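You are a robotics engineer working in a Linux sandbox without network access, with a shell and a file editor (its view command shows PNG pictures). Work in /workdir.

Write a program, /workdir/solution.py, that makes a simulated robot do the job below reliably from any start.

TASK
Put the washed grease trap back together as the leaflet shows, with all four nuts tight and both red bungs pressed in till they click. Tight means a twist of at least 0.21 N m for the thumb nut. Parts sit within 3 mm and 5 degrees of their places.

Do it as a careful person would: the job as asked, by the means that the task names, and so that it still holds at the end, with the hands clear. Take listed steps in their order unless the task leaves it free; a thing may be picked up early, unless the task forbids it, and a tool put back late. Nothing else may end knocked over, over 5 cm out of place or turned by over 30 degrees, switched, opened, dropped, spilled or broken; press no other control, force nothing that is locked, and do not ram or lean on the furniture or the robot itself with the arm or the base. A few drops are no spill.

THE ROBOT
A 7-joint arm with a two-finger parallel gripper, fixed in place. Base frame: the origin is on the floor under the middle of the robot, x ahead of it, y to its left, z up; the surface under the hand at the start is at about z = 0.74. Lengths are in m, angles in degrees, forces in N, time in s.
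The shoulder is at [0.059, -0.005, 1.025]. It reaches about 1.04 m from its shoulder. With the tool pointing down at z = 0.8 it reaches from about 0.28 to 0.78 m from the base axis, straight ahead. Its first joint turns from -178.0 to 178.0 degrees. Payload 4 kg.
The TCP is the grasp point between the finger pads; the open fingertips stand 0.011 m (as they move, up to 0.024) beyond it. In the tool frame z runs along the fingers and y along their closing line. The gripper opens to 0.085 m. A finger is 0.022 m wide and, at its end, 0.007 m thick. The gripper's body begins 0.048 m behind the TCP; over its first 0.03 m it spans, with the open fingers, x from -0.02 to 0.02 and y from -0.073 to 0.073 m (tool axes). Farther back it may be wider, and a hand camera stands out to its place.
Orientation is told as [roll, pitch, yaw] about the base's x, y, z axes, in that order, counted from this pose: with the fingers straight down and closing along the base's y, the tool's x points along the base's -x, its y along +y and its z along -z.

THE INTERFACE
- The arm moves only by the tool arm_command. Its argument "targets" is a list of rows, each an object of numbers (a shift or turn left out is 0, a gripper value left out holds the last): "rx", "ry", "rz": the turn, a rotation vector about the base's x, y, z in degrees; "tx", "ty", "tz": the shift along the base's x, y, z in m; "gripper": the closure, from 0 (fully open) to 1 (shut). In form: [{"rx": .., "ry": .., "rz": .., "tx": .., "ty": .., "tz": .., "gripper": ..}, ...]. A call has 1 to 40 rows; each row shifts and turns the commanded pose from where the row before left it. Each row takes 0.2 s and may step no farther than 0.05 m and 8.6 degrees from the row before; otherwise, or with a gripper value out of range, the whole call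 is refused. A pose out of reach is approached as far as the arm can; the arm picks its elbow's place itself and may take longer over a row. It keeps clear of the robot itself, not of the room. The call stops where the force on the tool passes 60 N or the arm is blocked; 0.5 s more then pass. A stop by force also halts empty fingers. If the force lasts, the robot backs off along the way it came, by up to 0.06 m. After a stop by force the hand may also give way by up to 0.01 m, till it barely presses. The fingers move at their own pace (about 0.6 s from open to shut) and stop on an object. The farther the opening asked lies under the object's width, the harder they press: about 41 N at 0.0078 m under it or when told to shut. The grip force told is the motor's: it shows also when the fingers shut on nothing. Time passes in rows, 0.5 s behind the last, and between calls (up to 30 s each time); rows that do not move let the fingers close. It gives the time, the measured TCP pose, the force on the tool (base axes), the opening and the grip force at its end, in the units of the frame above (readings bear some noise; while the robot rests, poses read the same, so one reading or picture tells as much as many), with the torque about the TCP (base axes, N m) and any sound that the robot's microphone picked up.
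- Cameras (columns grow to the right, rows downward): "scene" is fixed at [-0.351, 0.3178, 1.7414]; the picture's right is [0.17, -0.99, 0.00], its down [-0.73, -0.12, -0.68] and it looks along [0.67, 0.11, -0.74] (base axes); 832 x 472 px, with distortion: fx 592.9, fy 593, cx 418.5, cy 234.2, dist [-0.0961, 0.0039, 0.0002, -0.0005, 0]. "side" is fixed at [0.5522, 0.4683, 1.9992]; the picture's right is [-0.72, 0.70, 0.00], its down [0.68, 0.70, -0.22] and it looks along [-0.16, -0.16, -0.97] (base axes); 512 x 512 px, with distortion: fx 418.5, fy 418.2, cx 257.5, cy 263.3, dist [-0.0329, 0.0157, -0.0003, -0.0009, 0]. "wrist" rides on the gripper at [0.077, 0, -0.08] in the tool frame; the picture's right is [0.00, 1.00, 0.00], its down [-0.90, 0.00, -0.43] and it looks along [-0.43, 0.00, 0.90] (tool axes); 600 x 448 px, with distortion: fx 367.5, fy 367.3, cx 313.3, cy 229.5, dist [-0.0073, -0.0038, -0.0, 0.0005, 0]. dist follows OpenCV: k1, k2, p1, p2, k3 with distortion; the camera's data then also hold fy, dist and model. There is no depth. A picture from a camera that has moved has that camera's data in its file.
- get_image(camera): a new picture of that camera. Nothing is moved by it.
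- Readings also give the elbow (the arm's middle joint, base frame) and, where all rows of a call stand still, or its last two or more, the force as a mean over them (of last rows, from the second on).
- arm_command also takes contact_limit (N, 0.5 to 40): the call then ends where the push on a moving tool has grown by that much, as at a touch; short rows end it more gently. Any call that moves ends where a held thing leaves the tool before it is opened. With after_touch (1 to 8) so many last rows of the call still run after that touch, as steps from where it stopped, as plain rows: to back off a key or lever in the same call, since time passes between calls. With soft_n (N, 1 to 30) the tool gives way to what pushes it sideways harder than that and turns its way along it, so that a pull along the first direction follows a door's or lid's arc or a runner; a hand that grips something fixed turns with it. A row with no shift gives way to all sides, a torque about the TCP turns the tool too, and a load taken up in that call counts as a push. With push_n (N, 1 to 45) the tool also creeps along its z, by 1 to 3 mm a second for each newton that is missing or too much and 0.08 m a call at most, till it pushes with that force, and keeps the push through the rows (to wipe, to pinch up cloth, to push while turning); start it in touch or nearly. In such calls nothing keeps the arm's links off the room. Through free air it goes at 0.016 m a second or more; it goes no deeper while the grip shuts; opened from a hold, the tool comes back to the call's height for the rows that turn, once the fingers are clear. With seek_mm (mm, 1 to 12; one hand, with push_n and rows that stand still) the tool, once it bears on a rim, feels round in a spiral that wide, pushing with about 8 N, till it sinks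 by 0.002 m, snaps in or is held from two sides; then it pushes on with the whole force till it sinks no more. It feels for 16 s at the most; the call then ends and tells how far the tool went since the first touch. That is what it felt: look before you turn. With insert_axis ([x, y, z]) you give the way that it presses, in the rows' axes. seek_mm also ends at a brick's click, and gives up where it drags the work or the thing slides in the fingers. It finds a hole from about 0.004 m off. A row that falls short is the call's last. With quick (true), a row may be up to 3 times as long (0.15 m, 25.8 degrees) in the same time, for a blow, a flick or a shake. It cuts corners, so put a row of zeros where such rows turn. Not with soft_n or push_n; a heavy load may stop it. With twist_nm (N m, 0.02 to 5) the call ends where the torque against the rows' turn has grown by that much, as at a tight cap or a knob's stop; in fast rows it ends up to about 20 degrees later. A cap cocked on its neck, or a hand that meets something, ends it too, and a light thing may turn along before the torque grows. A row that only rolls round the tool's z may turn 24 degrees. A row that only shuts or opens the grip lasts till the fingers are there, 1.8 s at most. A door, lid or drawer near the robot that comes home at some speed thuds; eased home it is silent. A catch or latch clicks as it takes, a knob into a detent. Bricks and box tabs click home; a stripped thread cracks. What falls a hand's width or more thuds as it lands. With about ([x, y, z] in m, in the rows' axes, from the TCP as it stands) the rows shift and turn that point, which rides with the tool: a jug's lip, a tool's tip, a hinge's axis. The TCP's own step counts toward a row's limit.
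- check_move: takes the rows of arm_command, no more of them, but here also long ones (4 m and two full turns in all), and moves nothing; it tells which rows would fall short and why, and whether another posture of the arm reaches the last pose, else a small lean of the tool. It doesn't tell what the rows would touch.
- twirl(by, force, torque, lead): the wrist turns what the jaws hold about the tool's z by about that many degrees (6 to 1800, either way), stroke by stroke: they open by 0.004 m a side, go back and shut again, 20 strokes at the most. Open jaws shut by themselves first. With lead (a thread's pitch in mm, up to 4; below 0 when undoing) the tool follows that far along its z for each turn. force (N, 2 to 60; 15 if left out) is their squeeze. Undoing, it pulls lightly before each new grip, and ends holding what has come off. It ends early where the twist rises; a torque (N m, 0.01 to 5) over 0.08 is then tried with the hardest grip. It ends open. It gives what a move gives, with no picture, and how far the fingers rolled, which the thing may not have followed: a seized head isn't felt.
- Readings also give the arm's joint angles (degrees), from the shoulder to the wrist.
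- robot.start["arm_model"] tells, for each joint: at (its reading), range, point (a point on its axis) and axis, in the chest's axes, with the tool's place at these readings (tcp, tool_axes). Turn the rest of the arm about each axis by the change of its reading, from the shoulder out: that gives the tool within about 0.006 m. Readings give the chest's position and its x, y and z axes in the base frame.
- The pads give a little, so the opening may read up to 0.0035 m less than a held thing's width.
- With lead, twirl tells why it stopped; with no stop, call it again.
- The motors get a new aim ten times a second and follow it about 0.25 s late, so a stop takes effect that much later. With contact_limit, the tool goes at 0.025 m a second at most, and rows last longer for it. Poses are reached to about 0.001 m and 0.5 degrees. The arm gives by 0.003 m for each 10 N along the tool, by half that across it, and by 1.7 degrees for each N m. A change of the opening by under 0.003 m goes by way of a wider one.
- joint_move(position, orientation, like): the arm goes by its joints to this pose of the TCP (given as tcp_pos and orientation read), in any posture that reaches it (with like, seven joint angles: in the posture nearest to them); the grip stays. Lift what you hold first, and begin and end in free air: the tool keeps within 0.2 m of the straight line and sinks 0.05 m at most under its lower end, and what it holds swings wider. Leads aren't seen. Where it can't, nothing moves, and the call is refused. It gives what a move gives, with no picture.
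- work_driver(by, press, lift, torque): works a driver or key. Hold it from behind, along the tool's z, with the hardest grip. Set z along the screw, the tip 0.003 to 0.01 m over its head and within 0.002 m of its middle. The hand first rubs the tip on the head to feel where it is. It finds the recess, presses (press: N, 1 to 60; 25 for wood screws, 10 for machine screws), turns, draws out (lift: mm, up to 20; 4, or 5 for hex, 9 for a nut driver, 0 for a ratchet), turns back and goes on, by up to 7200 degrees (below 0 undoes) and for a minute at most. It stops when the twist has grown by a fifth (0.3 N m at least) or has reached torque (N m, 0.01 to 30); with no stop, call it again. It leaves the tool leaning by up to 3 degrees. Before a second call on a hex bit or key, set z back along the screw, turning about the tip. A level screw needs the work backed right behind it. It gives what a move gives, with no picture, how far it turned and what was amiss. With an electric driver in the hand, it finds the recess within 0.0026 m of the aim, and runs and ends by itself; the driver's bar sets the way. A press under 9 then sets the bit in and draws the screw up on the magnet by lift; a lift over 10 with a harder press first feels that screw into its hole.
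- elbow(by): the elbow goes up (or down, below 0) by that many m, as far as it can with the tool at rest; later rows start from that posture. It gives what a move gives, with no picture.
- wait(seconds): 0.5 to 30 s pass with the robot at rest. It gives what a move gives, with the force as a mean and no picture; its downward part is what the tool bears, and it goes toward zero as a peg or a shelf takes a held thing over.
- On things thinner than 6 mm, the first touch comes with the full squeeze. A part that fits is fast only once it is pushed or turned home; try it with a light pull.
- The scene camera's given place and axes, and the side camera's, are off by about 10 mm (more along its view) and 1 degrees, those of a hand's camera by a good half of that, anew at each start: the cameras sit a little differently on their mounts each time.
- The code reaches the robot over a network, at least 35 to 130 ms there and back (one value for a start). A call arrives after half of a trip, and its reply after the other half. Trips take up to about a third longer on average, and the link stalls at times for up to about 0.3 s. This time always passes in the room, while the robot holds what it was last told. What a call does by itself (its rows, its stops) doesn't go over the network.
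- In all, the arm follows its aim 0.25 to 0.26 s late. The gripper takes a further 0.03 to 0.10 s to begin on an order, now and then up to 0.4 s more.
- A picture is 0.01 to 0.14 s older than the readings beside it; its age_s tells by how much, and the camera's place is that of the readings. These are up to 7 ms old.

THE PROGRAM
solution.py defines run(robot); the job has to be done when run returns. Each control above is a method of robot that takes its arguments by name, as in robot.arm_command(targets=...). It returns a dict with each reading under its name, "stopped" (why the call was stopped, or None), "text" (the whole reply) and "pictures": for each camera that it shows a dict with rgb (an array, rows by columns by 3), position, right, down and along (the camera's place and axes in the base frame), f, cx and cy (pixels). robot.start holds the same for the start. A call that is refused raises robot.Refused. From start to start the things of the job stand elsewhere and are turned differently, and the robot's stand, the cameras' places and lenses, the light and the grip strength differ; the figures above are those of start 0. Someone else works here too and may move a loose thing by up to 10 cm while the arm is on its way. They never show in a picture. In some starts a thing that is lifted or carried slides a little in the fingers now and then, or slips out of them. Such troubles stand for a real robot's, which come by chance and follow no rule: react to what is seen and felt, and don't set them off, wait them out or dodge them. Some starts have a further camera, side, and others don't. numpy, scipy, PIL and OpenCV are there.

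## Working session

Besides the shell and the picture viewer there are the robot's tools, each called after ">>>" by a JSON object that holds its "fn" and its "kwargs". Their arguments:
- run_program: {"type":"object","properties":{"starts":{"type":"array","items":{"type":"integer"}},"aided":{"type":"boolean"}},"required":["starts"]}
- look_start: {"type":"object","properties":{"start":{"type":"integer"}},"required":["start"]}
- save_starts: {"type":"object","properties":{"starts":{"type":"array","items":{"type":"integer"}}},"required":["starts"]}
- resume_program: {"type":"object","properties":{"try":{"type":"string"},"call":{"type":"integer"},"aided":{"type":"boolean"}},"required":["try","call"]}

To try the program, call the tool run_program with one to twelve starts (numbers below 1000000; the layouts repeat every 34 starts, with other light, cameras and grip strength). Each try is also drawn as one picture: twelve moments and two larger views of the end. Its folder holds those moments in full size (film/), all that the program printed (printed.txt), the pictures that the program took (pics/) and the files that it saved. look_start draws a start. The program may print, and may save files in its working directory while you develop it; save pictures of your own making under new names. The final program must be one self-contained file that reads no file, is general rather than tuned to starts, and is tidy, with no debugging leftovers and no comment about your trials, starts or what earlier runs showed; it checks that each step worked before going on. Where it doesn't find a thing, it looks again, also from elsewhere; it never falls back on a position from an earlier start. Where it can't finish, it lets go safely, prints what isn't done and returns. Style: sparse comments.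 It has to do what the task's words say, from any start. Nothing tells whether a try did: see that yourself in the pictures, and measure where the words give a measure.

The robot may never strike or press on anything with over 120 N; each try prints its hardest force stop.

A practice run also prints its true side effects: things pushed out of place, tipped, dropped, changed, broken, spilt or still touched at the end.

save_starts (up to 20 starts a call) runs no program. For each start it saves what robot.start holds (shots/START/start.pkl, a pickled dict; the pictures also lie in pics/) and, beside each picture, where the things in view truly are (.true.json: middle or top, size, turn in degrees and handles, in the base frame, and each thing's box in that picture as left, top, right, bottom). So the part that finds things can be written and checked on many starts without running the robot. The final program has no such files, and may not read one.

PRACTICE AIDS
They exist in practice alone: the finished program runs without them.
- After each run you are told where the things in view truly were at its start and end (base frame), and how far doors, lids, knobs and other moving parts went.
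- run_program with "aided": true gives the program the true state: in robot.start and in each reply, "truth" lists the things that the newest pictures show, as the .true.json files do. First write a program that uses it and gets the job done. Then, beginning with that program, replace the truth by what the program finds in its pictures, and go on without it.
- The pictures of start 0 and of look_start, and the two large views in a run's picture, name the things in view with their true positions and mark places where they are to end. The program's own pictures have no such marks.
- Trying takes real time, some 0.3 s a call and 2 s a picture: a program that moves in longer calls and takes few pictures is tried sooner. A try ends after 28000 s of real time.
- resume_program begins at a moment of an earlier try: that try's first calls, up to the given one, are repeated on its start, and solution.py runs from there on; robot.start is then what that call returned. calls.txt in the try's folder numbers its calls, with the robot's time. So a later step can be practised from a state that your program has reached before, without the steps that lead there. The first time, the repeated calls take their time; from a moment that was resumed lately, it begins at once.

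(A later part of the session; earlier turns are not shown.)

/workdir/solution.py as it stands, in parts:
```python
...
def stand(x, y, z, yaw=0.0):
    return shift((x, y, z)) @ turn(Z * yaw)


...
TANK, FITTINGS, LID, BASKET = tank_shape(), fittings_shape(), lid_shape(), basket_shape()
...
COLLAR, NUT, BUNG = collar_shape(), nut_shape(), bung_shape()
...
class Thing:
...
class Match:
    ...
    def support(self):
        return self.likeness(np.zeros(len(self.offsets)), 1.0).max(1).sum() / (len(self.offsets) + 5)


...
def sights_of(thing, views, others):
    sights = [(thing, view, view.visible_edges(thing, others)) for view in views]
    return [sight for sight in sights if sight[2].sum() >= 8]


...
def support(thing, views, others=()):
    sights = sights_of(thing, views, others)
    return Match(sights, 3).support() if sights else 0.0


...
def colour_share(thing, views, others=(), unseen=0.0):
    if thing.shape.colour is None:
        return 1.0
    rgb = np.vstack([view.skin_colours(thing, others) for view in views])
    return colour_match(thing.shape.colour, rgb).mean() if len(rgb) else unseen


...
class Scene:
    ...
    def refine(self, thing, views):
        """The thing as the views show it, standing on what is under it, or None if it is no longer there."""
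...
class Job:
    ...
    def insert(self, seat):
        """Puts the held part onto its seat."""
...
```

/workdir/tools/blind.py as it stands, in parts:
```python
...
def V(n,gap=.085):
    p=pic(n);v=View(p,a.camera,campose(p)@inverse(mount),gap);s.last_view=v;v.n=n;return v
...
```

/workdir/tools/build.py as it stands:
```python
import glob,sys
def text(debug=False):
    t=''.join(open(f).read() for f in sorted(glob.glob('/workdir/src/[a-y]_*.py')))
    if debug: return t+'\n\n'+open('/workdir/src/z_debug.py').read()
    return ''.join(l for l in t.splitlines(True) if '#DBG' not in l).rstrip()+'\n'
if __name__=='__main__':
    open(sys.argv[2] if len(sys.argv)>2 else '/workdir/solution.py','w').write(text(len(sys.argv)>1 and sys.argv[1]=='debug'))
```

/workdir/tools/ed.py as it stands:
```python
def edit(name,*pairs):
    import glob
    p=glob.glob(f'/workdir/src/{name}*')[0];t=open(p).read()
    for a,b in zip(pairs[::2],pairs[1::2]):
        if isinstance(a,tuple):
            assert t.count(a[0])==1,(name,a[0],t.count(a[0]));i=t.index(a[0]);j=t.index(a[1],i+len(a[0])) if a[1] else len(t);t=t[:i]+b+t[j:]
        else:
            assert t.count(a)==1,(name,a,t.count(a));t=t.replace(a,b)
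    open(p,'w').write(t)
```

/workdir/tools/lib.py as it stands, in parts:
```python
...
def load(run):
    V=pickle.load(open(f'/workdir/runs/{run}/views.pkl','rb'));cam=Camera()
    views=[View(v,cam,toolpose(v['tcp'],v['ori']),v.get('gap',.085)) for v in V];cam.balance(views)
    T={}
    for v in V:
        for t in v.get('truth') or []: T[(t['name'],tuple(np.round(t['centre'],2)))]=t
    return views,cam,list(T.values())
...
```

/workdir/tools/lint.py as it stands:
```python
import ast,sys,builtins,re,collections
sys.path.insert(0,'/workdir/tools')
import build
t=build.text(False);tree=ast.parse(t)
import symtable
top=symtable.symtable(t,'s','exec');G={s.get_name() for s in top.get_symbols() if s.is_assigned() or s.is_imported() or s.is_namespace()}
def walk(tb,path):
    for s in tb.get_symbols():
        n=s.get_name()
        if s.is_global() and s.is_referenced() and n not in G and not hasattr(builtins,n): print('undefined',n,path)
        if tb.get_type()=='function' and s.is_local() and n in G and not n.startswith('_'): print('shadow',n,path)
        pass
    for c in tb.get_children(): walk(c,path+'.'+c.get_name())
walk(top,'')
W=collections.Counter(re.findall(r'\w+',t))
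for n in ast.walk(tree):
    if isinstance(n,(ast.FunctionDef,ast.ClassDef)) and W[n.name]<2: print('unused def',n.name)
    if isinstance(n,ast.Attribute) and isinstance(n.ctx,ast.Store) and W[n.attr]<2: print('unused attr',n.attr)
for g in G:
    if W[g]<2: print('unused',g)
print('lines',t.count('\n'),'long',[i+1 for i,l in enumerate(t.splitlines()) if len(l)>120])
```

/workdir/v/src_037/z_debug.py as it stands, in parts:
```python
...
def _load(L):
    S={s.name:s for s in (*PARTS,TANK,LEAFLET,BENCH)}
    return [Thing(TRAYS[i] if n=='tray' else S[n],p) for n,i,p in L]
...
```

View /tmp/q1.png

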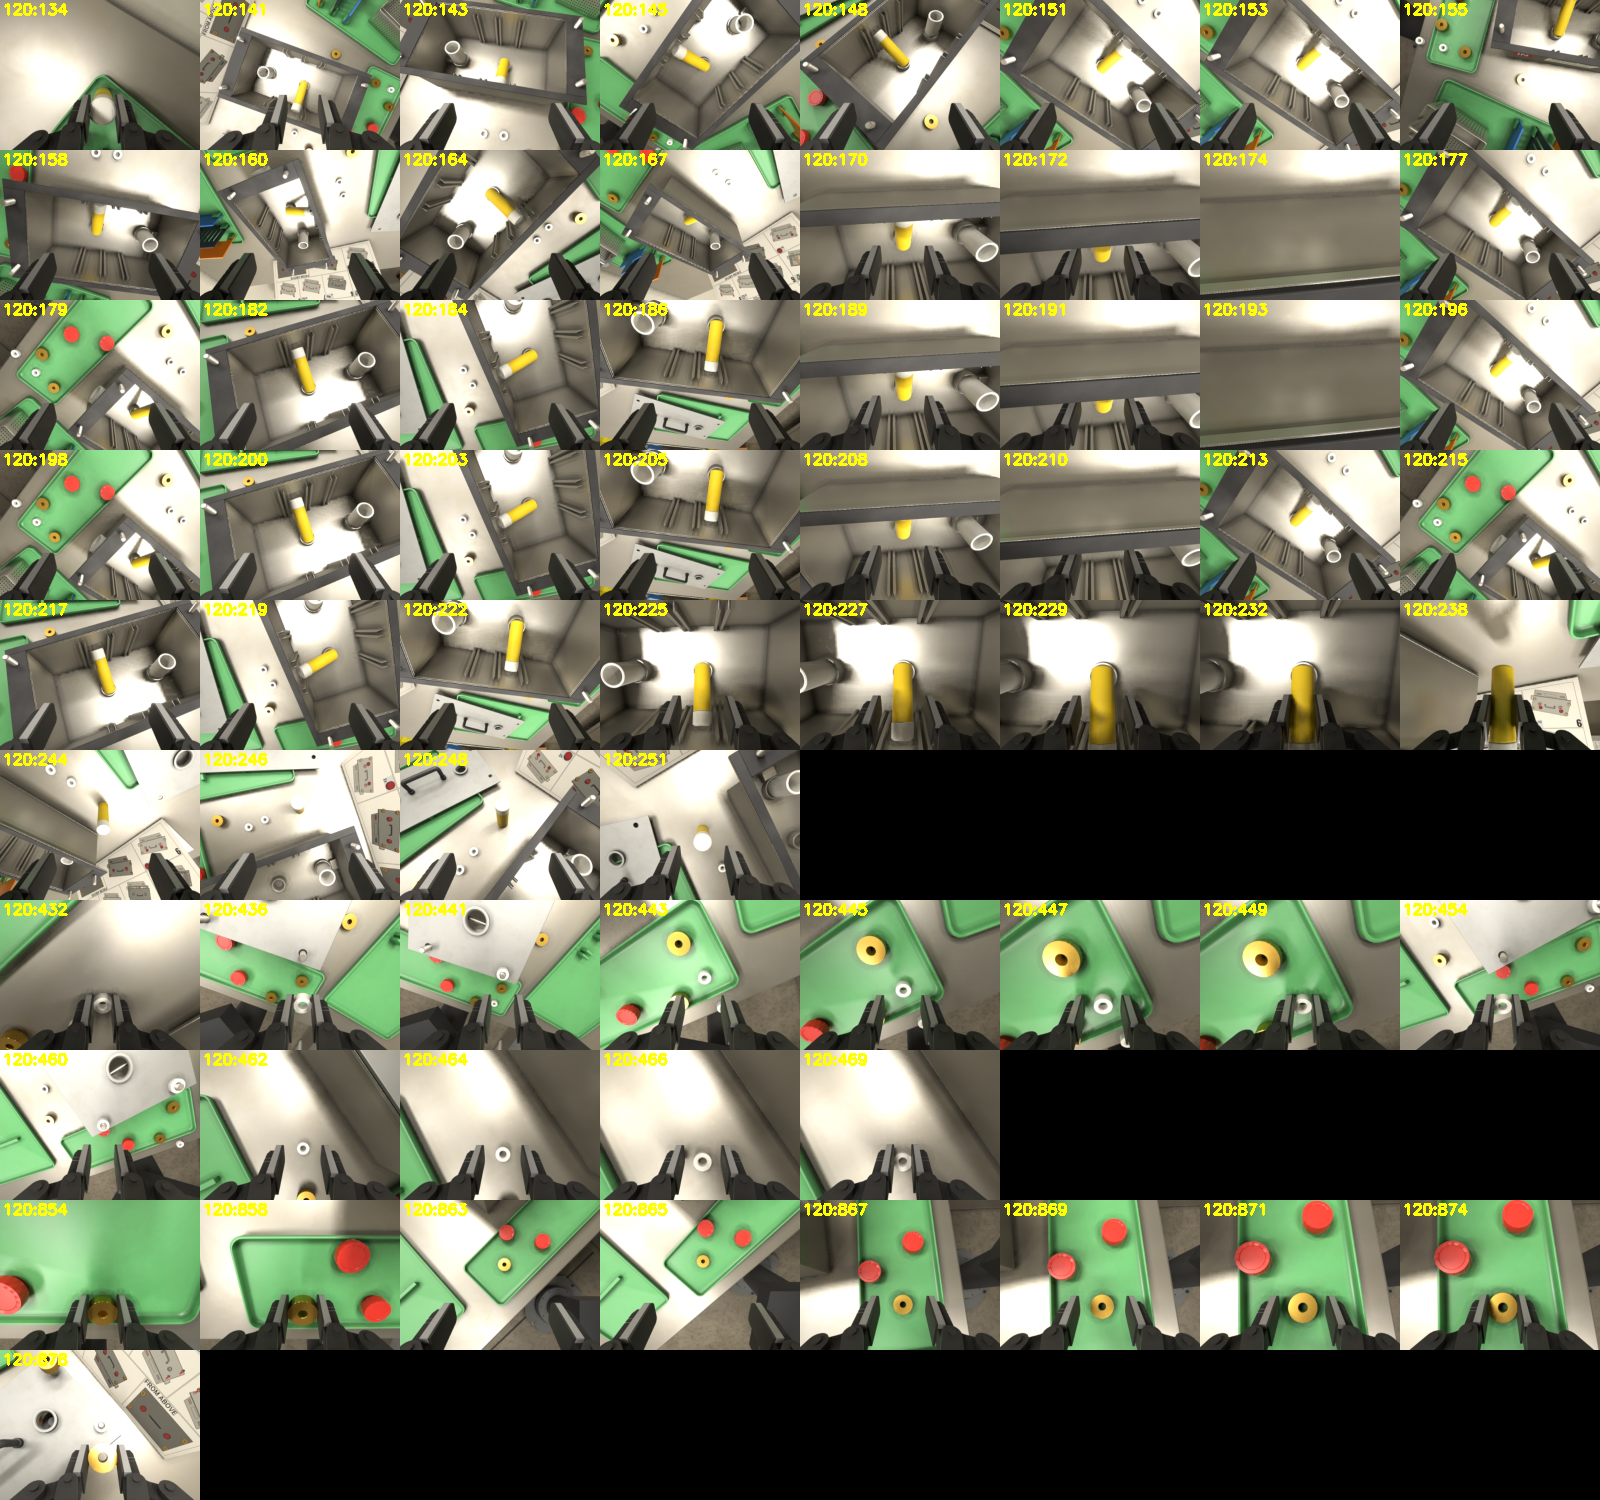

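View /tmp/q.png

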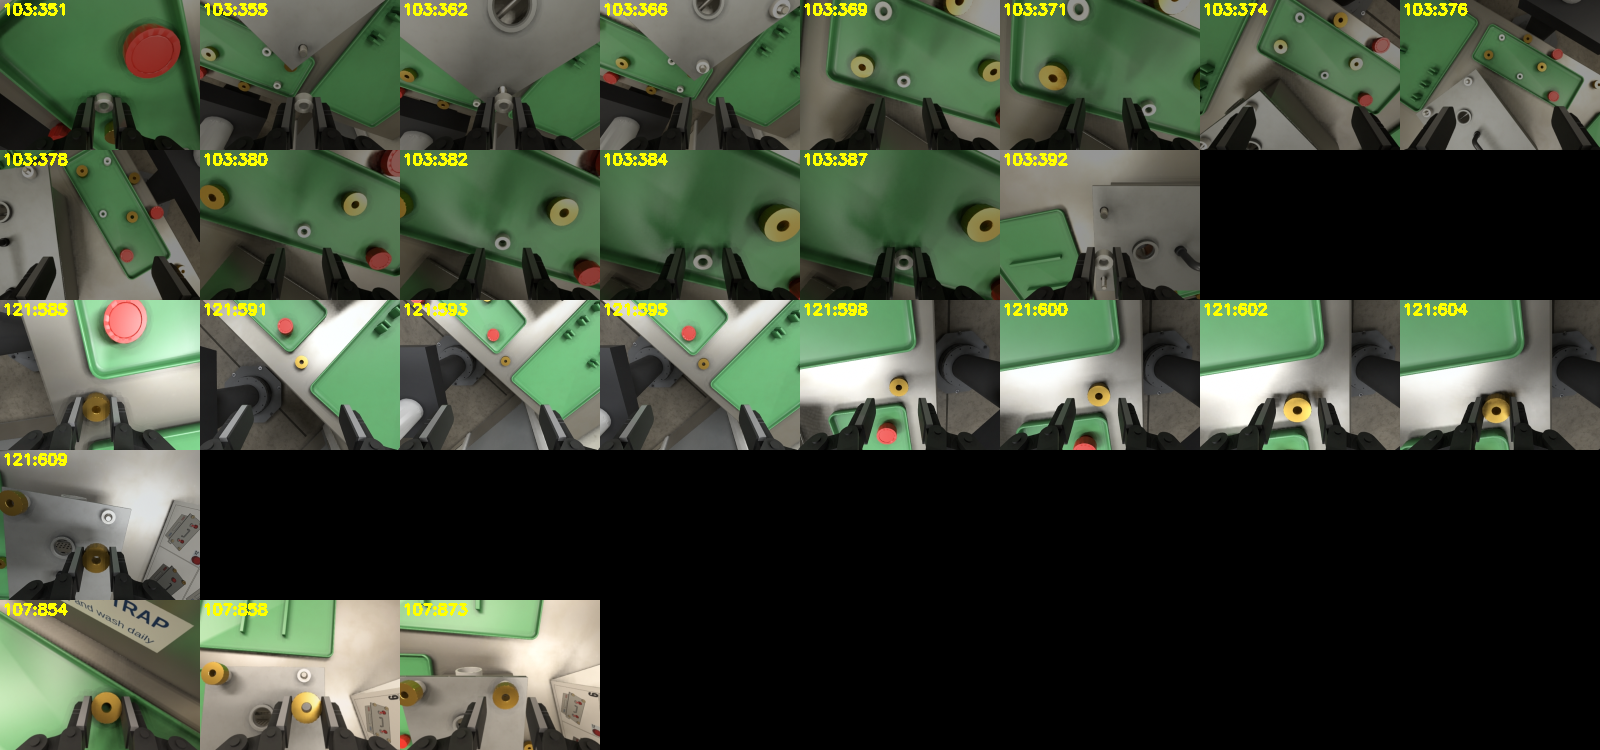

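```bash
cd /workdir && export OMP_NUM_THREADS=1 OPENBLAS_NUM_THREADS=1 && cat > /tmp/e.py <<'EOF'
import sys; sys.path.insert(0,'/workdir/tools')
from ed import edit
edit('e_', '''        score = support(seen, views[-1:], others) * (0.4 + 0.6 * colour_share(seen, views, others, 0.8))
''','''        showing = [view for _, view, _ in sights_of(seen, views, others)]
        score = support(seen, showing[-1:], others) * (0.4 + 0.6 * colour_share(seen, views, others, 0.8))
''')
EOF
python3 /tmp/e.py; cat > /tmp/t4.py <<'EOF'
o=pickle.load(open('/tmp/103.pkl','rb'));a.camera.offset,a.camera.white=o[:2];s.tank=Thing(TANK,o[2]);s.fixtures=_load(o[3]);s.bench=s.fixtures[0];a.facing=0
n=Thing(NUT,stand(.374,-.121,.744))
for ns in ([482],[482,484],[482,484,486],[482,469],[469]): print(ns,s.refine(n,[V(k,.045) for k in ns]) is not None)
EOF
python3 tools/blind.py 036_103 "$(cat /tmp/t4.py)"; python3 tools/build.py && python3 tools/lint.py | tail -1; cp -r src v/src_039; cp solution.py v/final_039.py; head -30 solution.py; grep -n "#" solution.py | grep -v -- "-----"
```

```text
0 v-1 0s refine nut [0.417 0.988 0.371] 0.000 0.798 <?>
[482] True
0 v-1 0s refine nut [0.359 1.03 0.371] 0.000 0.772 <?>
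[482, 484] True
0 v-1 0s refine nut [0.395 1.08 0.371] 0.000 0.737 <?>
[482, 484, 486] True
0 v-1 0s refine nut [0.417 0.988 0.371] 0.000 0.798 <?>
[482, 469] True
0 v-1 0s refine nut [0.000 0.000 0.371] 0.000 0.000 <?>
[469] False
time 0.18536162376403809
lines 2328 long []
"""Reassembles the grease trap in the leaflet's order, guided by the hand camera and by touch."""
import collections
import contextlib
import copy
import functools
import itertools
import operator

import cv2
import numpy as np
from scipy.spatial.transform import Rotation

MM = 0.001
X, Y, Z = np.eye(3)
TABLE = 0.74
FINGERS_DOWN = np.diag([-1.0, 1.0, -1.0, 1.0])
first, second = operator.itemgetter(0), operator.itemgetter(1)


class Failed(Exception):
    """A step did not work out."""


class Slipped(Failed):
    """The held part has left the fingers."""


class Stuck(Failed):
    """The held part withstands a light pull."""

105:        self.edges = np.zeros((0, 13))  # point, tangent, two face normals, radius of a round flank
106:        self.skin = np.zeros((0, 6))    # point, normal
107:        self.solids = np.zeros((0, 7))  # middle, half size, corner radius
```

>>> {"fn": "run_program", "kwargs": {"starts": [124,125,126,127,128,129,130,131,132,133,134,135]}}

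```text
start 124: the program ran to its end; ended at 1576 s after 841 calls; force stops 0; side effects: none; picture: runs/039_start124/film.png
truly, at the start (base frame, m): grease trap tank middle [0.479, 0.536, 0.808], turned -123.0 degrees; strainer basket middle [0.528, 0.154, 0.794], turned -74.0 degrees; slotted black baffle middle [0.65, 0.251, 0.795], turned 45.0 degrees; blue weir baffle middle [0.617, 0.218, 0.795], turned 45.0 degrees; orange outlet baffle middle [0.684, 0.285, 0.795], turned 45.0 degrees; enzyme cartridge middle [0.734, 0.045, 0.784], turned 152.0 degrees; white standpipe middle [0.621, 0.056, 0.777], turned -34.0 degrees; grey trap bell middle [0.621, -0.058, 0.773], turned 80.0 degrees; grease trap lid middle [0.124, 0.703, 0.776], turned 110.0 degrees; nylon collar middle [0.337, 0.32, 0.748], turned 61.0 degrees; nylon collar middle [0.413, 0.246, 0.748], turned 105.0 degrees; nylon collar middle [0.297, 0.284, 0.748], turned 103.0 degrees; nylon collar middle [0.449, 0.307, 0.744], turned 54.0 degrees; thumb nut middle [0.506, 0.297, 0.747], turned 152.0 degrees; thumb nut middle [0.517, 0.355, 0.747], turned 35.0 degrees; thumb nut middle [0.378, 0.293, 0.751], turned -45.0 degrees
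truly, at the end (base frame, m): grease trap tank middle [0.479, 0.536, 0.808], turned -123.0 degrees; strainer basket middle [0.526, 0.612, 0.797], turned -123.0 degrees; slotted black baffle middle [0.503, 0.575, 0.798], turned 57.0 degrees; blue weir baffle middle [0.476, 0.534, 0.798], turned 57.0 degrees; orange outlet baffle middle [0.451, 0.495, 0.798], turned 57.0 degrees; enzyme cartridge middle [0.49, 0.554, 0.791], turned -160.0 degrees; white standpipe middle [0.43, 0.461, 0.78], turned 17.0 degrees; grey trap bell middle [0.43, 0.461, 0.812], turned 143.0 degrees; grease trap lid middle [0.479, 0.537, 0.878], turned 57.0 degrees; nylon collar middle [0.603, 0.627, 0.864], turned -47.0 degrees; nylon collar middle [0.51, 0.686, 0.864], turned -123.0 degrees; nylon collar middle [0.448, 0.386, 0.864], turned 106.0 degrees; nylon collar middle [0.355, 0.445, 0.864], turned 56.0 degrees; thumb nut middle [0.448, 0.386, 0.876], turned 104.0 degrees; thumb nut middle [0.51, 0.686, 0.876], turned -139.0 degrees; thumb nut middle [0.603, 0.627, 0.876], turned 49.0 degrees
The grease trap is back together.

start 125: the program ran to its end; ended at 1449 s after 712 calls; force stops 0; side effects: none; picture: runs/039_start125/film.png
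truly, at the start (base frame, m): grease trap tank middle [0.489, 0.494, 0.808], turned -51.0 degrees; strainer basket middle [0.525, 0.122, 0.794], turned 45.0 degrees; slotted black baffle middle [0.615, 0.216, 0.795], turned 45.0 degrees; blue weir baffle middle [0.581, 0.182, 0.795], turned 45.0 degrees; orange outlet baffle middle [0.649, 0.25, 0.795], turned 45.0 degrees; enzyme cartridge middle [0.615, -0.074, 0.784], turned -156.0 degrees; white standpipe middle [0.752, 0.039, 0.773], turned -147.0 degrees; grey trap bell middle [0.823, 0.106, 0.773], turned 29.0 degrees; grease trap lid middle [0.059, 0.643, 0.777], turned -54.0 degrees; nylon collar middle [0.3, 0.143, 0.744], turned 35.0 degrees; nylon collar middle [0.365, 0.389, 0.744], turned -62.0 degrees; nylon collar middle [0.334, 0.107, 0.744], turned -19.0 degrees; nylon collar middle [0.424, 0.371, 0.744], turned -4.0 degrees; thumb nut middle [0.25, 0.364, 0.751], turned 18.0 degrees; thumb nut middle [0.287, 0.334, 0.751], turned -43.0 degrees; thumb nut middle [0.69, 0.382, 0.747], turned -73.0 degrees
truly, at the end (base frame, m): grease trap tank middle [0.488, 0.494, 0.808], turned -51.0 degrees; strainer basket middle [0.432, 0.563, 0.797], turned 129.0 degrees; slotted black baffle middle [0.46, 0.53, 0.798], turned 129.0 degrees; blue weir baffle middle [0.491, 0.492, 0.798], turned 129.0 degrees; orange outlet baffle middle [0.52, 0.457, 0.798], turned 129.0 degrees; enzyme cartridge middle [0.475, 0.511, 0.791], turned -121.0 degrees; white standpipe middle [0.545, 0.426, 0.78], turned 157.0 degrees; grey trap bell middle [0.545, 0.425, 0.812], turned 14.0 degrees; grease trap lid middle [0.488, 0.495, 0.878], turned -51.0 degrees; nylon collar middle [0.536, 0.349, 0.864], turned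 39.0 degrees; nylon collar middle [0.356, 0.571, 0.864], turned -112.0 degrees; nylon collar middle [0.441, 0.64, 0.864], turned -105.0 degrees; nylon collar middle [0.621, 0.419, 0.864], turned -40.0 degrees; thumb nut middle [0.355, 0.57, 0.876], turned -66.0 degrees; thumb nut middle [0.621, 0.418, 0.876], turned -157.0 degrees; thumb nut middle [0.44, 0.64, 0.876], turned 145.0 degrees
The grease trap is back together.

start 126: the program ran to its end; ended at 1570 s after 804 calls; force stops 0; side effects: none; picture: runs/039_start126/film.png
truly, at the start (base frame, m): grease trap tank middle [0.463, 0.469, 0.808], turned -144.0 degrees; strainer basket middle [0.633, 0.096, 0.794], turned 46.0 degrees; slotted black baffle middle [0.721, 0.192, 0.795], turned 46.0 degrees; blue weir baffle middle [0.688, 0.158, 0.795], turned 46.0 degrees; orange outlet baffle middle [0.755, 0.226, 0.795], turned 46.0 degrees; enzyme cartridge middle [0.556, 0.054, 0.788], turned -73.0 degrees; white standpipe middle [0.777, -0.007, 0.773], turned 158.0 degrees; grey trap bell middle [0.658, -0.047, 0.777], turned 30.0 degrees; grease trap lid middle [0.134, 0.61, 0.777], turned 37.0 degrees; nylon collar middle [0.151, 0.35, 0.748], turned 14.0 degrees; nylon collar middle [0.257, 0.384, 0.748], turned 62.0 degrees; nylon collar middle [0.48, 0.266, 0.744], turned -163.0 degrees; nylon collar middle [0.268, 0.158, 0.744], turned -101.0 degrees; thumb nut middle [0.419, 0.045, 0.747], turned -178.0 degrees; thumb nut middle [0.194, 0.256, 0.747], turned 24.0 degrees; thumb nut middle [0.231, 0.206, 0.747], turned 33.0 degrees
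truly, at the end (base frame, m): grease trap tank middle [0.462, 0.468, 0.808], turned -145.0 degrees; strainer basket middle [0.532, 0.521, 0.797], turned -144.0 degrees; slotted black baffle middle [0.499, 0.496, 0.798], turned -145.0 degrees; blue weir baffle middle [0.458, 0.465, 0.798], turned 35.0 degrees; orange outlet baffle middle [0.421, 0.44, 0.798], turned 35.0 degrees; enzyme cartridge middle [0.478, 0.481, 0.791], turned -62.0 degrees; white standpipe middle [0.388, 0.416, 0.78], turned 69.0 degrees; grey trap bell middle [0.388, 0.417, 0.812], turned 70.0 degrees; grease trap lid middle [0.462, 0.469, 0.878], turned 35.0 degrees; nylon collar middle [0.314, 0.431, 0.864], turned 39.0 degrees; nylon collar middle [0.377, 0.34, 0.864], turned -9.0 degrees; nylon collar middle [0.546, 0.596, 0.864], turned 177.0 degrees; nylon collar middle [0.61, 0.506, 0.864], turned 18.0 degrees; thumb nut middle [0.377, 0.341, 0.876], turned 118.0 degrees; thumb nut middle [0.313, 0.43, 0.876], turned -65.0 degrees; thumb nut middle [0.61, 0.506, 0.876], turned 122.0 degrees
The grease trap is back together.

start 127: the program ran to its end; ended at 1957 s after 1029 calls; force stops 0; side effects: none; picture: runs/039_start127/film.png
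truly, at the start (base frame, m): grease trap tank middle [0.488, 0.485, 0.808], turned -40.0 degrees; strainer basket middle [0.595, 0.192, 0.794], turned 45.0 degrees; slotted black baffle middle [0.685, 0.286, 0.795], turned 45.0 degrees; blue weir baffle middle [0.652, 0.253, 0.795], turned 45.0 degrees; orange outlet baffle middle [0.719, 0.32, 0.795], turned 45.0 degrees; enzyme cartridge middle [0.752, 0.171, 0.788], turned 128.0 degrees; white standpipe middle [0.501, 0.187, 0.777], turned -87.0 degrees; grey trap bell middle [0.894, 0.167, 0.773], turned 85.0 degrees; grease trap lid middle [0.146, 0.744, 0.777], turned 70.0 degrees; nylon collar middle [0.436, 0.221, 0.748], turned -9.0 degrees; nylon collar middle [0.364, 0.303, 0.748], turned 179.0 degrees; nylon collar middle [0.303, 0.444, 0.748], turned 3.0 degrees; nylon collar middle [0.427, 0.146, 0.744], turned -154.0 degrees; thumb nut middle [0.329, 0.413, 0.751], turned -45.0 degrees; thumb nut middle [0.355, 0.368, 0.751], turned 53.0 degrees; thumb nut middle [0.441, 0.312, 0.751], turned -18.0 degrees
truly, at the end (base frame, m): grease trap tank middle [0.487, 0.485, 0.808], turned -40.0 degrees; strainer basket middle [0.42, 0.543, 0.797], turned 140.0 degrees; slotted black baffle middle [0.451, 0.515, 0.798], turned 140.0 degrees; blue weir baffle middle [0.491, 0.483, 0.798], turned 140.0 degrees; orange outlet baffle middle [0.525, 0.453, 0.798], turned 140.0 degrees; enzyme cartridge middle [0.47, 0.499, 0.791], turned 134.0 degrees; white standpipe middle [0.557, 0.428, 0.78], turned -162.0 degrees; grey trap bell middle [0.557, 0.428, 0.812], turned 80.0 degrees; grease trap lid middle [0.487, 0.486, 0.878], turned 140.0 degrees; nylon collar middle [0.632, 0.436, 0.864], turned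 -103.0 degrees; nylon collar middle [0.413, 0.62, 0.864], turned 144.0 degrees; nylon collar middle [0.562, 0.351, 0.864], turned 88.0 degrees; nylon collar middle [0.342, 0.535, 0.864], turned -149.0 degrees; thumb nut middle [0.632, 0.436, 0.876], turned -116.0 degrees; thumb nut middle [0.342, 0.535, 0.876], turned -87.0 degrees; thumb nut middle [0.562, 0.351, 0.876], turned 117.0 degrees
The grease trap is back together.

start 128: the program ran to its end; ended at 490 s after 200 calls; force stops 0; side effects: none; picture: runs/039_start128/film.png
truly, at the start (base frame, m): grease trap tank middle [0.767, -0.004, 0.808], turned -134.0 degrees; strainer basket middle [0.557, -0.285, 0.794], turned 0.0 degrees; slotted black baffle middle [0.687, -0.282, 0.795], turned 0.0 degrees; blue weir baffle middle [0.64, -0.282, 0.795], turned 0.0 degrees; orange outlet baffle middle [0.735, -0.282, 0.795], turned 0.0 degrees; enzyme cartridge middle [0.414, -0.36, 0.784], turned -97.0 degrees; white standpipe middle [0.536, -0.466, 0.773], turned 27.0 degrees; grey trap bell middle [0.466, -0.279, 0.777], turned -174.0 degrees; grease trap lid middle [0.639, 0.426, 0.777], turned 143.0 degrees; nylon collar middle [0.408, 0.148, 0.744], turned 143.0 degrees; nylon collar middle [0.535, 0.053, 0.748], turned 172.0 degrees; nylon collar middle [0.411, 0.054, 0.744], turned -172.0 degrees; nylon collar middle [0.486, -0.077, 0.748], turned -137.0 degrees; thumb nut middle [0.467, 0.132, 0.751], turned -66.0 degrees; thumb nut middle [0.488, 0.02, 0.751], turned 168.0 degrees; thumb nut middle [0.411, -0.02, 0.747], turned -98.0 degrees
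truly, at the end (base frame, m): grease trap tank middle [0.767, -0.004, 0.808], turned -134.0 degrees; strainer basket middle [0.557, -0.285, 0.794], turned 0.0 degrees; slotted black baffle middle [0.687, -0.282, 0.795], turned 0.0 degrees; blue weir baffle middle [0.64, -0.282, 0.795], turned 0.0 degrees; orange outlet baffle middle [0.735, -0.282, 0.795], turned 0.0 degrees; enzyme cartridge middle [0.414, -0.36, 0.784], turned -97.0 degrees; white standpipe middle [0.536, -0.466, 0.773], turned 27.0 degrees; grey trap bell middle [0.466, -0.279, 0.777], turned -174.0 degrees; grease trap lid middle [0.639, 0.426, 0.777], turned 143.0 degrees; nylon collar middle [0.408, 0.148, 0.744], turned 143.0 degrees; nylon collar middle [0.535, 0.053, 0.748], turned 172.0 degrees; nylon collar middle [0.411, 0.054, 0.744], turned -172.0 degrees; nylon collar middle [0.486, -0.077, 0.748], turned -137.0 degrees; thumb nut middle [0.467, 0.132, 0.751], turned -66.0 degrees; thumb nut middle [0.488, 0.02, 0.751], turned 168.0 degrees; thumb nut middle [0.411, -0.02, 0.747], turned -98.0 degrees
Not done (standpipe: the hand cannot get at it). Still to fit: standpipe, cartridge, bell, orange baffle, blue baffle, black baffle, basket, lid, collar, collar, collar, collar, nut, nut, nut, nut, bung, bung.

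start 129: the program ran to its end; ended at 1616 s after 695 calls; force stops 0; side effects: none; picture: runs/039_start129/film.png
truly, at the start (base frame, m): grease trap tank middle [0.4, 0.477, 0.808], turned -45.0 degrees; strainer basket middle [0.525, 0.192, 0.794], turned 45.0 degrees; slotted black baffle middle [0.615, 0.286, 0.795], turned 45.0 degrees; blue weir baffle middle [0.581, 0.253, 0.795], turned 45.0 degrees; orange outlet baffle middle [0.649, 0.32, 0.795], turned 45.0 degrees; enzyme cartridge middle [0.582, 0.063, 0.788], turned 173.0 degrees; white standpipe middle [0.597, 0.466, 0.773], turned 154.0 degrees; grey trap bell middle [0.707, 0.046, 0.773], turned 95.0 degrees; grease trap lid middle [0.196, 0.782, 0.777], turned 63.0 degrees; nylon collar middle [0.292, 0.212, 0.744], turned -29.0 degrees; nylon collar middle [0.274, 0.415, 0.748], turned 111.0 degrees; nylon collar middle [0.26, 0.25, 0.744], turned 76.0 degrees; nylon collar middle [0.22, 0.296, 0.744], turned 162.0 degrees; thumb nut middle [0.294, 0.306, 0.751], turned -97.0 degrees; thumb nut middle [0.3, 0.371, 0.751], turned -45.0 degrees; thumb nut middle [0.081, 0.47, 0.747], turned 23.0 degrees
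truly, at the end (base frame, m): grease trap tank middle [0.399, 0.477, 0.808], turned -45.0 degrees; strainer basket middle [0.336, 0.541, 0.797], turned 135.0 degrees; slotted black baffle middle [0.368, 0.51, 0.798], turned 135.0 degrees; blue weir baffle middle [0.403, 0.474, 0.798], turned 135.0 degrees; orange outlet baffle middle [0.435, 0.441, 0.798], turned 135.0 degrees; enzyme cartridge middle [0.384, 0.492, 0.791], turned -167.0 degrees; white standpipe middle [0.462, 0.414, 0.78], turned 93.0 degrees; grey trap bell middle [0.463, 0.414, 0.812], turned 95.0 degrees; grease trap lid middle [0.399, 0.478, 0.878], turned 135.0 degrees; nylon collar middle [0.462, 0.337, 0.864], turned -29.0 degrees; nylon collar middle [0.539, 0.414, 0.864], turned -118.0 degrees; nylon collar middle [0.337, 0.617, 0.864], turned 75.0 degrees; nylon collar middle [0.259, 0.539, 0.864], turned 161.0 degrees; thumb nut middle [0.539, 0.415, 0.876], turned 126.0 degrees; thumb nut middle [0.461, 0.337, 0.876], turned 136.0 degrees; thumb nut middle [0.259, 0.539, 0.876], turned -164.0 degrees
The grease trap is back together.

start 130: the program ran to its end; ended at 1387 s after 716 calls; force stops 0; side effects: none; picture: runs/039_start130/film.png
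truly, at the start (base frame, m): grease trap tank middle [0.457, 0.403, 0.808], turned -36.0 degrees; strainer basket middle [0.571, 0.133, 0.794], turned 41.0 degrees; slotted black baffle middle [0.656, 0.197, 0.795], turned 46.0 degrees; blue weir baffle middle [0.623, 0.163, 0.795], turned 46.0 degrees; orange outlet baffle middle [0.689, 0.232, 0.795], turned 46.0 degrees; enzyme cartridge middle [0.624, 0.02, 0.788], turned 100.0 degrees; white standpipe middle [0.761, -0.034, 0.773], turned 150.0 degrees; grey trap bell middle [0.514, 0.061, 0.777], turned 119.0 degrees; grease trap lid middle [0.181, 0.655, 0.777], turned -45.0 degrees; nylon collar middle [0.387, 0.138, 0.748], turned 46.0 degrees; nylon collar middle [0.37, 0.235, 0.748], turned -151.0 degrees; nylon collar middle [0.162, 0.299, 0.744], turned -58.0 degrees; nylon collar middle [0.331, 0.127, 0.744], turned -80.0 degrees; thumb nut middle [0.293, 0.307, 0.751], turned -45.0 degrees; thumb nut middle [0.187, 0.26, 0.747], turned -96.0 degrees; thumb nut middle [0.31, 0.218, 0.751], turned 99.0 degrees
truly, at the end (base frame, m): grease trap tank middle [0.458, 0.403, 0.808], turned -36.0 degrees; strainer basket middle [0.386, 0.456, 0.797], turned 144.0 degrees; slotted black baffle middle [0.421, 0.43, 0.798], turned 145.0 degrees; blue weir baffle middle [0.462, 0.401, 0.798], turned 144.0 degrees; orange outlet baffle middle [0.499, 0.374, 0.798], turned 144.0 degrees; enzyme cartridge middle [0.441, 0.416, 0.791], turned 140.0 degrees; white standpipe middle [0.531, 0.351, 0.78], turned 109.0 degrees; grey trap bell middle [0.531, 0.352, 0.812], turned 84.0 degrees; grease trap lid middle [0.458, 0.404, 0.878], turned -36.0 degrees; nylon collar middle [0.374, 0.531, 0.864], turned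 66.0 degrees; nylon collar middle [0.309, 0.441, 0.864], turned -141.0 degrees; nylon collar middle [0.606, 0.365, 0.864], turned -59.0 degrees; nylon collar middle [0.542, 0.275, 0.864], turned -93.0 degrees; thumb nut middle [0.373, 0.531, 0.876], turned 125.0 degrees; thumb nut middle [0.542, 0.275, 0.876], turned 146.0 degrees; thumb nut middle [0.309, 0.441, 0.876], turned 14.0 degrees
The grease trap is back together.

start 131: the program ran to its end; ended at 1655 s after 821 calls; force stops 0; side effects: none; picture: runs/039_start131/film.png
truly, at the start (base frame, m): grease trap tank middle [0.741, -0.049, 0.808], turned 119.0 degrees; strainer basket middle [0.507, -0.335, 0.794], turned 0.0 degrees; slotted black baffle middle [0.637, -0.332, 0.795], turned 0.0 degrees; blue weir baffle middle [0.59, -0.332, 0.795], turned 0.0 degrees; orange outlet baffle middle [0.685, -0.332, 0.795], turned 0.0 degrees; enzyme cartridge middle [0.416, -0.292, 0.788], turned 116.0 degrees; white standpipe middle [0.773, -0.454, 0.773], turned 44.0 degrees; grey trap bell middle [0.551, -0.576, 0.773], turned -49.0 degrees; grease trap lid middle [0.57, 0.403, 0.776], turned 109.0 degrees; nylon collar middle [0.375, -0.059, 0.744], turned 67.0 degrees; nylon collar middle [0.495, -0.088, 0.748], turned -22.0 degrees; nylon collar middle [0.486, 0.111, 0.748], turned -136.0 degrees; nylon collar middle [0.421, -0.097, 0.748], turned -90.0 degrees; thumb nut middle [0.48, 0.028, 0.751], turned -33.0 degrees; thumb nut middle [0.475, -0.05, 0.751], turned -90.0 degrees; thumb nut middle [0.542, -0.119, 0.747], turned 152.0 degrees
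truly, at the end (base frame, m): grease trap tank middle [0.74, -0.05, 0.808], turned 118.0 degrees; strainer basket middle [0.783, -0.128, 0.797], turned 118.0 degrees; slotted black baffle middle [0.763, -0.09, 0.798], turned 118.0 degrees; blue weir baffle middle [0.739, -0.046, 0.798], turned 118.0 degrees; orange outlet baffle middle [0.717, -0.005, 0.798], turned 118.0 degrees; enzyme cartridge middle [0.75, -0.069, 0.791], turned 125.0 degrees; white standpipe middle [0.697, 0.03, 0.78], turned -178.0 degrees; grey trap bell middle [0.697, 0.029, 0.812], turned 49.0 degrees; grease trap lid middle [0.74, -0.05, 0.878], turned -61.0 degrees; nylon collar middle [0.76, -0.201, 0.864], turned -163.0 degrees; nylon collar middle [0.72, 0.102, 0.864], turned -6.0 degrees; nylon collar middle [0.624, 0.049, 0.864], turned -140.0 degrees; nylon collar middle [0.857, -0.15, 0.864], turned -151.0 degrees; thumb nut middle [0.76, -0.202, 0.876], turned -166.0 degrees; thumb nut middle [0.624, 0.05, 0.876], turned 172.0 degrees; thumb nut middle [0.857, -0.149, 0.876], turned -13.0 degrees
The grease trap is back together.

start 132: the program ran to its end; ended at 1662 s after 950 calls; force stops 0; side effects: none; picture: runs/039_start132/film.png
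truly, at the start (base frame, m): grease trap tank middle [0.488, 0.492, 0.808], turned 133.0 degrees; strainer basket middle [0.56, 0.157, 0.794], turned 45.0 degrees; slotted black baffle middle [0.65, 0.251, 0.795], turned 45.0 degrees; blue weir baffle middle [0.617, 0.218, 0.795], turned 45.0 degrees; orange outlet baffle middle [0.684, 0.285, 0.795], turned 45.0 degrees; enzyme cartridge middle [0.66, 0.078, 0.788], turned 18.0 degrees; white standpipe middle [0.475, 0.136, 0.777], turned -72.0 degrees; grey trap bell middle [0.699, -0.037, 0.773], turned 88.0 degrees; grease trap lid middle [0.149, 0.69, 0.777], turned 132.0 degrees; nylon collar middle [0.229, 0.298, 0.744], turned -102.0 degrees; nylon collar middle [0.199, 0.406, 0.748], turned -136.0 degrees; nylon collar middle [0.136, 0.38, 0.744], turned 169.0 degrees; nylon collar middle [0.273, 0.513, 0.744], turned 125.0 degrees; thumb nut middle [0.381, 0.291, 0.751], turned -170.0 degrees; thumb nut middle [0.354, 0.221, 0.751], turned -133.0 degrees; thumb nut middle [0.468, 0.322, 0.747], turned -104.0 degrees
truly, at the end (base frame, m): grease trap tank middle [0.488, 0.492, 0.808], turned 133.0 degrees; strainer basket middle [0.55, 0.427, 0.797], turned 133.0 degrees; slotted black baffle middle [0.52, 0.458, 0.798], turned 133.0 degrees; blue weir baffle middle [0.486, 0.495, 0.798], turned 133.0 degrees; orange outlet baffle middle [0.454, 0.528, 0.798], turned 133.0 degrees; enzyme cartridge middle [0.503, 0.476, 0.791], turned 26.0 degrees; white standpipe middle [0.427, 0.556, 0.78], turned 16.0 degrees; grey trap bell middle [0.427, 0.557, 0.812], turned -154.0 degrees; grease trap lid middle [0.488, 0.493, 0.878], turned 133.0 degrees; nylon collar middle [0.35, 0.559, 0.864], turned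 -104.0 degrees; nylon collar middle [0.545, 0.35, 0.864], turned 163.0 degrees; nylon collar middle [0.431, 0.634, 0.864], turned 16.0 degrees; nylon collar middle [0.626, 0.424, 0.864], turned 101.0 degrees; thumb nut middle [0.626, 0.425, 0.876], turned 77.0 degrees; thumb nut middle [0.431, 0.634, 0.876], turned -66.0 degrees; thumb nut middle [0.545, 0.35, 0.876], turned 26.0 degrees
The grease trap is back together.

start 133: the program ran to its end; ended at 1728 s after 868 calls; force stops 0; side effects: none; picture: runs/039_start133/film.png
truly, at the start (base frame, m): grease trap tank middle [0.412, 0.51, 0.808], turned -145.0 degrees; strainer basket middle [0.49, 0.117, 0.794], turned -141.0 degrees; slotted black baffle middle [0.579, 0.251, 0.795], turned 45.0 degrees; blue weir baffle middle [0.546, 0.218, 0.795], turned 45.0 degrees; orange outlet baffle middle [0.613, 0.285, 0.795], turned 45.0 degrees; enzyme cartridge middle [0.603, 0.443, 0.784], turned -129.0 degrees; white standpipe middle [0.664, 0.353, 0.773], turned 159.0 degrees; grey trap bell middle [0.715, 0.044, 0.773], turned -41.0 degrees; grease trap lid middle [0.097, 0.767, 0.777], turned 7.0 degrees; nylon collar middle [0.093, 0.347, 0.744], turned 124.0 degrees; nylon collar middle [0.115, 0.404, 0.748], turned -95.0 degrees; nylon collar middle [0.254, 0.255, 0.748], turned 141.0 degrees; nylon collar middle [0.18, 0.28, 0.744], turned 37.0 degrees; thumb nut middle [0.222, 0.378, 0.751], turned -45.0 degrees; thumb nut middle [0.265, 0.335, 0.751], turned -45.0 degrees; thumb nut middle [0.298, 0.214, 0.751], turned -76.0 degrees
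truly, at the end (base frame, m): grease trap tank middle [0.411, 0.51, 0.808], turned -145.0 degrees; strainer basket middle [0.486, 0.563, 0.797], turned 35.0 degrees; slotted black baffle middle [0.448, 0.537, 0.798], turned -145.0 degrees; blue weir baffle middle [0.408, 0.508, 0.798], turned 35.0 degrees; orange outlet baffle middle [0.371, 0.481, 0.798], turned 35.0 degrees; enzyme cartridge middle [0.429, 0.522, 0.791], turned -129.0 degrees; white standpipe middle [0.338, 0.459, 0.78], turned 159.0 degrees; grey trap bell middle [0.338, 0.459, 0.812], turned -81.0 degrees; grease trap lid middle [0.412, 0.511, 0.878], turned 35.0 degrees; nylon collar middle [0.497, 0.638, 0.864], turned -6.0 degrees; nylon collar middle [0.326, 0.383, 0.864], turned -169.0 degrees; nylon collar middle [0.56, 0.547, 0.864], turned 0.0 degrees; nylon collar middle [0.262, 0.473, 0.864], turned 36.0 degrees; thumb nut middle [0.497, 0.637, 0.876], turned -123.0 degrees; thumb nut middle [0.56, 0.547, 0.876], turned -109.0 degrees; thumb nut middle [0.263, 0.473, 0.876], turned -168.0 degrees
The grease trap is back together.

start 134: the program ran to its end; ended at 1719 s after 771 calls; force stops 0; side effects: none; picture: runs/039_start134/film.png
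truly, at the start (base frame, m): grease trap tank middle [0.416, 0.473, 0.808], turned -47.0 degrees; strainer basket middle [0.499, 0.199, 0.794], turned -55.0 degrees; slotted black baffle middle [0.615, 0.286, 0.795], turned 45.0 degrees; blue weir baffle middle [0.581, 0.253, 0.795], turned 45.0 degrees; orange outlet baffle middle [0.649, 0.32, 0.795], turned 45.0 degrees; enzyme cartridge middle [0.896, 0.258, 0.784], turned 114.0 degrees; white standpipe middle [0.414, 0.108, 0.773], turned 110.0 degrees; grey trap bell middle [0.651, -0.017, 0.773], turned 103.0 degrees; grease trap lid middle [0.216, 0.826, 0.777], turned 70.0 degrees; nylon collar middle [0.057, 0.514, 0.744], turned 163.0 degrees; nylon collar middle [0.241, 0.279, 0.744], turned 153.0 degrees; nylon collar middle [0.318, 0.199, 0.744], turned -179.0 degrees; nylon collar middle [0.392, 0.299, 0.748], turned 130.0 degrees; thumb nut middle [0.267, 0.42, 0.751], turned -47.0 degrees; thumb nut middle [0.266, 0.35, 0.751], turned 150.0 degrees; thumb nut middle [0.651, 0.43, 0.747], turned 20.0 degrees
truly, at the end (base frame, m): grease trap tank middle [0.416, 0.473, 0.808], turned -47.0 degrees; strainer basket middle [0.354, 0.54, 0.797], turned -47.0 degrees; slotted black baffle middle [0.384, 0.506, 0.798], turned 133.0 degrees; blue weir baffle middle [0.418, 0.469, 0.798], turned 133.0 degrees; orange outlet baffle middle [0.45, 0.437, 0.798], turned 133.0 degrees; enzyme cartridge middle [0.402, 0.488, 0.791], turned -128.0 degrees; white standpipe middle [0.476, 0.406, 0.78], turned 48.0 degrees; grey trap bell middle [0.476, 0.407, 0.812], turned 121.0 degrees; grease trap lid middle [0.414, 0.473, 0.878], turned 133.0 degrees; nylon collar middle [0.278, 0.54, 0.864], turned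 162.0 degrees; nylon collar middle [0.359, 0.614, 0.864], turned 158.0 degrees; nylon collar middle [0.472, 0.331, 0.864], turned 178.0 degrees; nylon collar middle [0.553, 0.405, 0.864], turned -122.0 degrees; thumb nut middle [0.473, 0.331, 0.876], turned 134.0 degrees; thumb nut middle [0.278, 0.54, 0.876], turned 39.0 degrees; thumb nut middle [0.553, 0.405, 0.876], turned -85.0 degrees
The grease trap is back together.

start 135: the program ran to its end; ended at 659 s after 416 calls; force stops 0; side effects: none; picture: runs/039_start135/film.png
truly, at the start (base frame, m): grease trap tank middle [0.427, 0.496, 0.808], turned -42.0 degrees; strainer basket middle [0.546, 0.218, 0.794], turned 45.0 degrees; slotted black baffle middle [0.636, 0.313, 0.795], turned 45.0 degrees; blue weir baffle middle [0.603, 0.279, 0.795], turned 45.0 degrees; orange outlet baffle middle [0.67, 0.347, 0.795], turned 45.0 degrees; enzyme cartridge middle [0.605, -0.002, 0.784], turned -13.0 degrees; white standpipe middle [0.695, 0.187, 0.777], turned -4.0 degrees; grey trap bell middle [0.502, 0.154, 0.777], turned -133.0 degrees; grease trap lid middle [0.198, 0.847, 0.777], turned 27.0 degrees; nylon collar middle [0.282, 0.302, 0.749], turned -45.0 degrees; nylon collar middle [0.263, 0.405, 0.748], turned 180.0 degrees; nylon collar middle [0.146, 0.37, 0.744], turned 149.0 degrees; nylon collar middle [0.44, 0.103, 0.744], turned 143.0 degrees; thumb nut middle [0.297, 0.343, 0.751], turned 45.0 degrees; thumb nut middle [0.272, 0.46, 0.751], turned 112.0 degrees; thumb nut middle [0.165, 0.457, 0.751], turned 107.0 degrees
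truly, at the end (base frame, m): grease trap tank middle [0.427, 0.496, 0.808], turned -42.0 degrees; strainer basket middle [0.362, 0.556, 0.797], turned 138.0 degrees; slotted black baffle middle [0.394, 0.528, 0.798], turned 137.0 degrees; blue weir baffle middle [0.431, 0.494, 0.798], turned 137.0 degrees; orange outlet baffle middle [0.465, 0.463, 0.798], turned 137.0 degrees; enzyme cartridge middle [0.412, 0.511, 0.791], turned 19.0 degrees; white standpipe middle [0.494, 0.436, 0.78], turned -22.0 degrees; grey trap bell middle [0.494, 0.437, 0.812], turned 169.0 degrees; grease trap lid middle [0.428, 0.497, 0.878], turned -42.0 degrees; nylon collar middle [0.287, 0.303, 0.749], turned -46.0 degrees; nylon collar middle [0.36, 0.633, 0.864], turned 173.0 degrees; nylon collar middle [0.496, 0.359, 0.864], turned 142.0 degrees; nylon collar middle [0.284, 0.552, 0.864], turned 145.0 degrees; thumb nut middle [0.324, 0.385, 0.751], turned 42.0 degrees; thumb nut middle [0.279, 0.46, 0.751], turned 111.0 degrees; thumb nut middle [0.173, 0.46, 0.751], turned 106.0 degrees
Not done (collar: it is stuck). Still to fit: collar, nut, nut, nut, nut, bung, bung.
```

>>> {"fn": "save_starts", "kwargs": {"starts": [128,124,125,126,127,129,130,131,132,133,134,135,110,118,113,122]}}

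```text
shots/128: start.pkl, pics/000_scene.true.json, pics/000_wrist.true.json, pics/000_side.true.json
shots/124: start.pkl, pics/000_scene.true.json, pics/000_wrist.true.json, pics/000_side.true.json
shots/125: start.pkl, pics/000_scene.true.json, pics/000_wrist.true.json, pics/000_side.true.json
shots/126: start.pkl, pics/000_scene.true.json, pics/000_wrist.true.json, pics/000_side.true.json
shots/127: start.pkl, pics/000_scene.true.json, pics/000_wrist.true.json, pics/000_side.true.json
shots/129: start.pkl, pics/000_scene.true.json, pics/000_wrist.true.json, pics/000_side.true.json
shots/130: start.pkl, pics/000_scene.true.json, pics/000_wrist.true.json, pics/000_side.true.json
shots/131: start.pkl, pics/000_scene.true.json, pics/000_wrist.true.json, pics/000_side.true.json
shots/132: start.pkl, pics/000_scene.true.json, pics/000_wrist.true.json, pics/000_side.true.json
shots/133: start.pkl, pics/000_scene.true.json, pics/000_wrist.true.json, pics/000_side.true.json
shots/134: start.pkl, pics/000_scene.true.json, pics/000_wrist.true.json, pics/000_side.true.json
shots/135: start.pkl, pics/000_scene.true.json, pics/000_wrist.true.json, pics/000_side.true.json
shots/110: start.pkl, pics/000_scene.true.json, pics/000_wrist.true.json, pics/000_side.true.json
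shots/118: start.pkl, pics/000_scene.true.json, pics/000_wrist.true.json, pics/000_side.true.json
shots/113: start.pkl, pics/000_scene.true.json, pics/000_wrist.true.json, pics/000_side.true.json
shots/122: start.pkl, pics/000_scene.true.json, pics/000_wrist.true.json, pics/000_side.true.json
```

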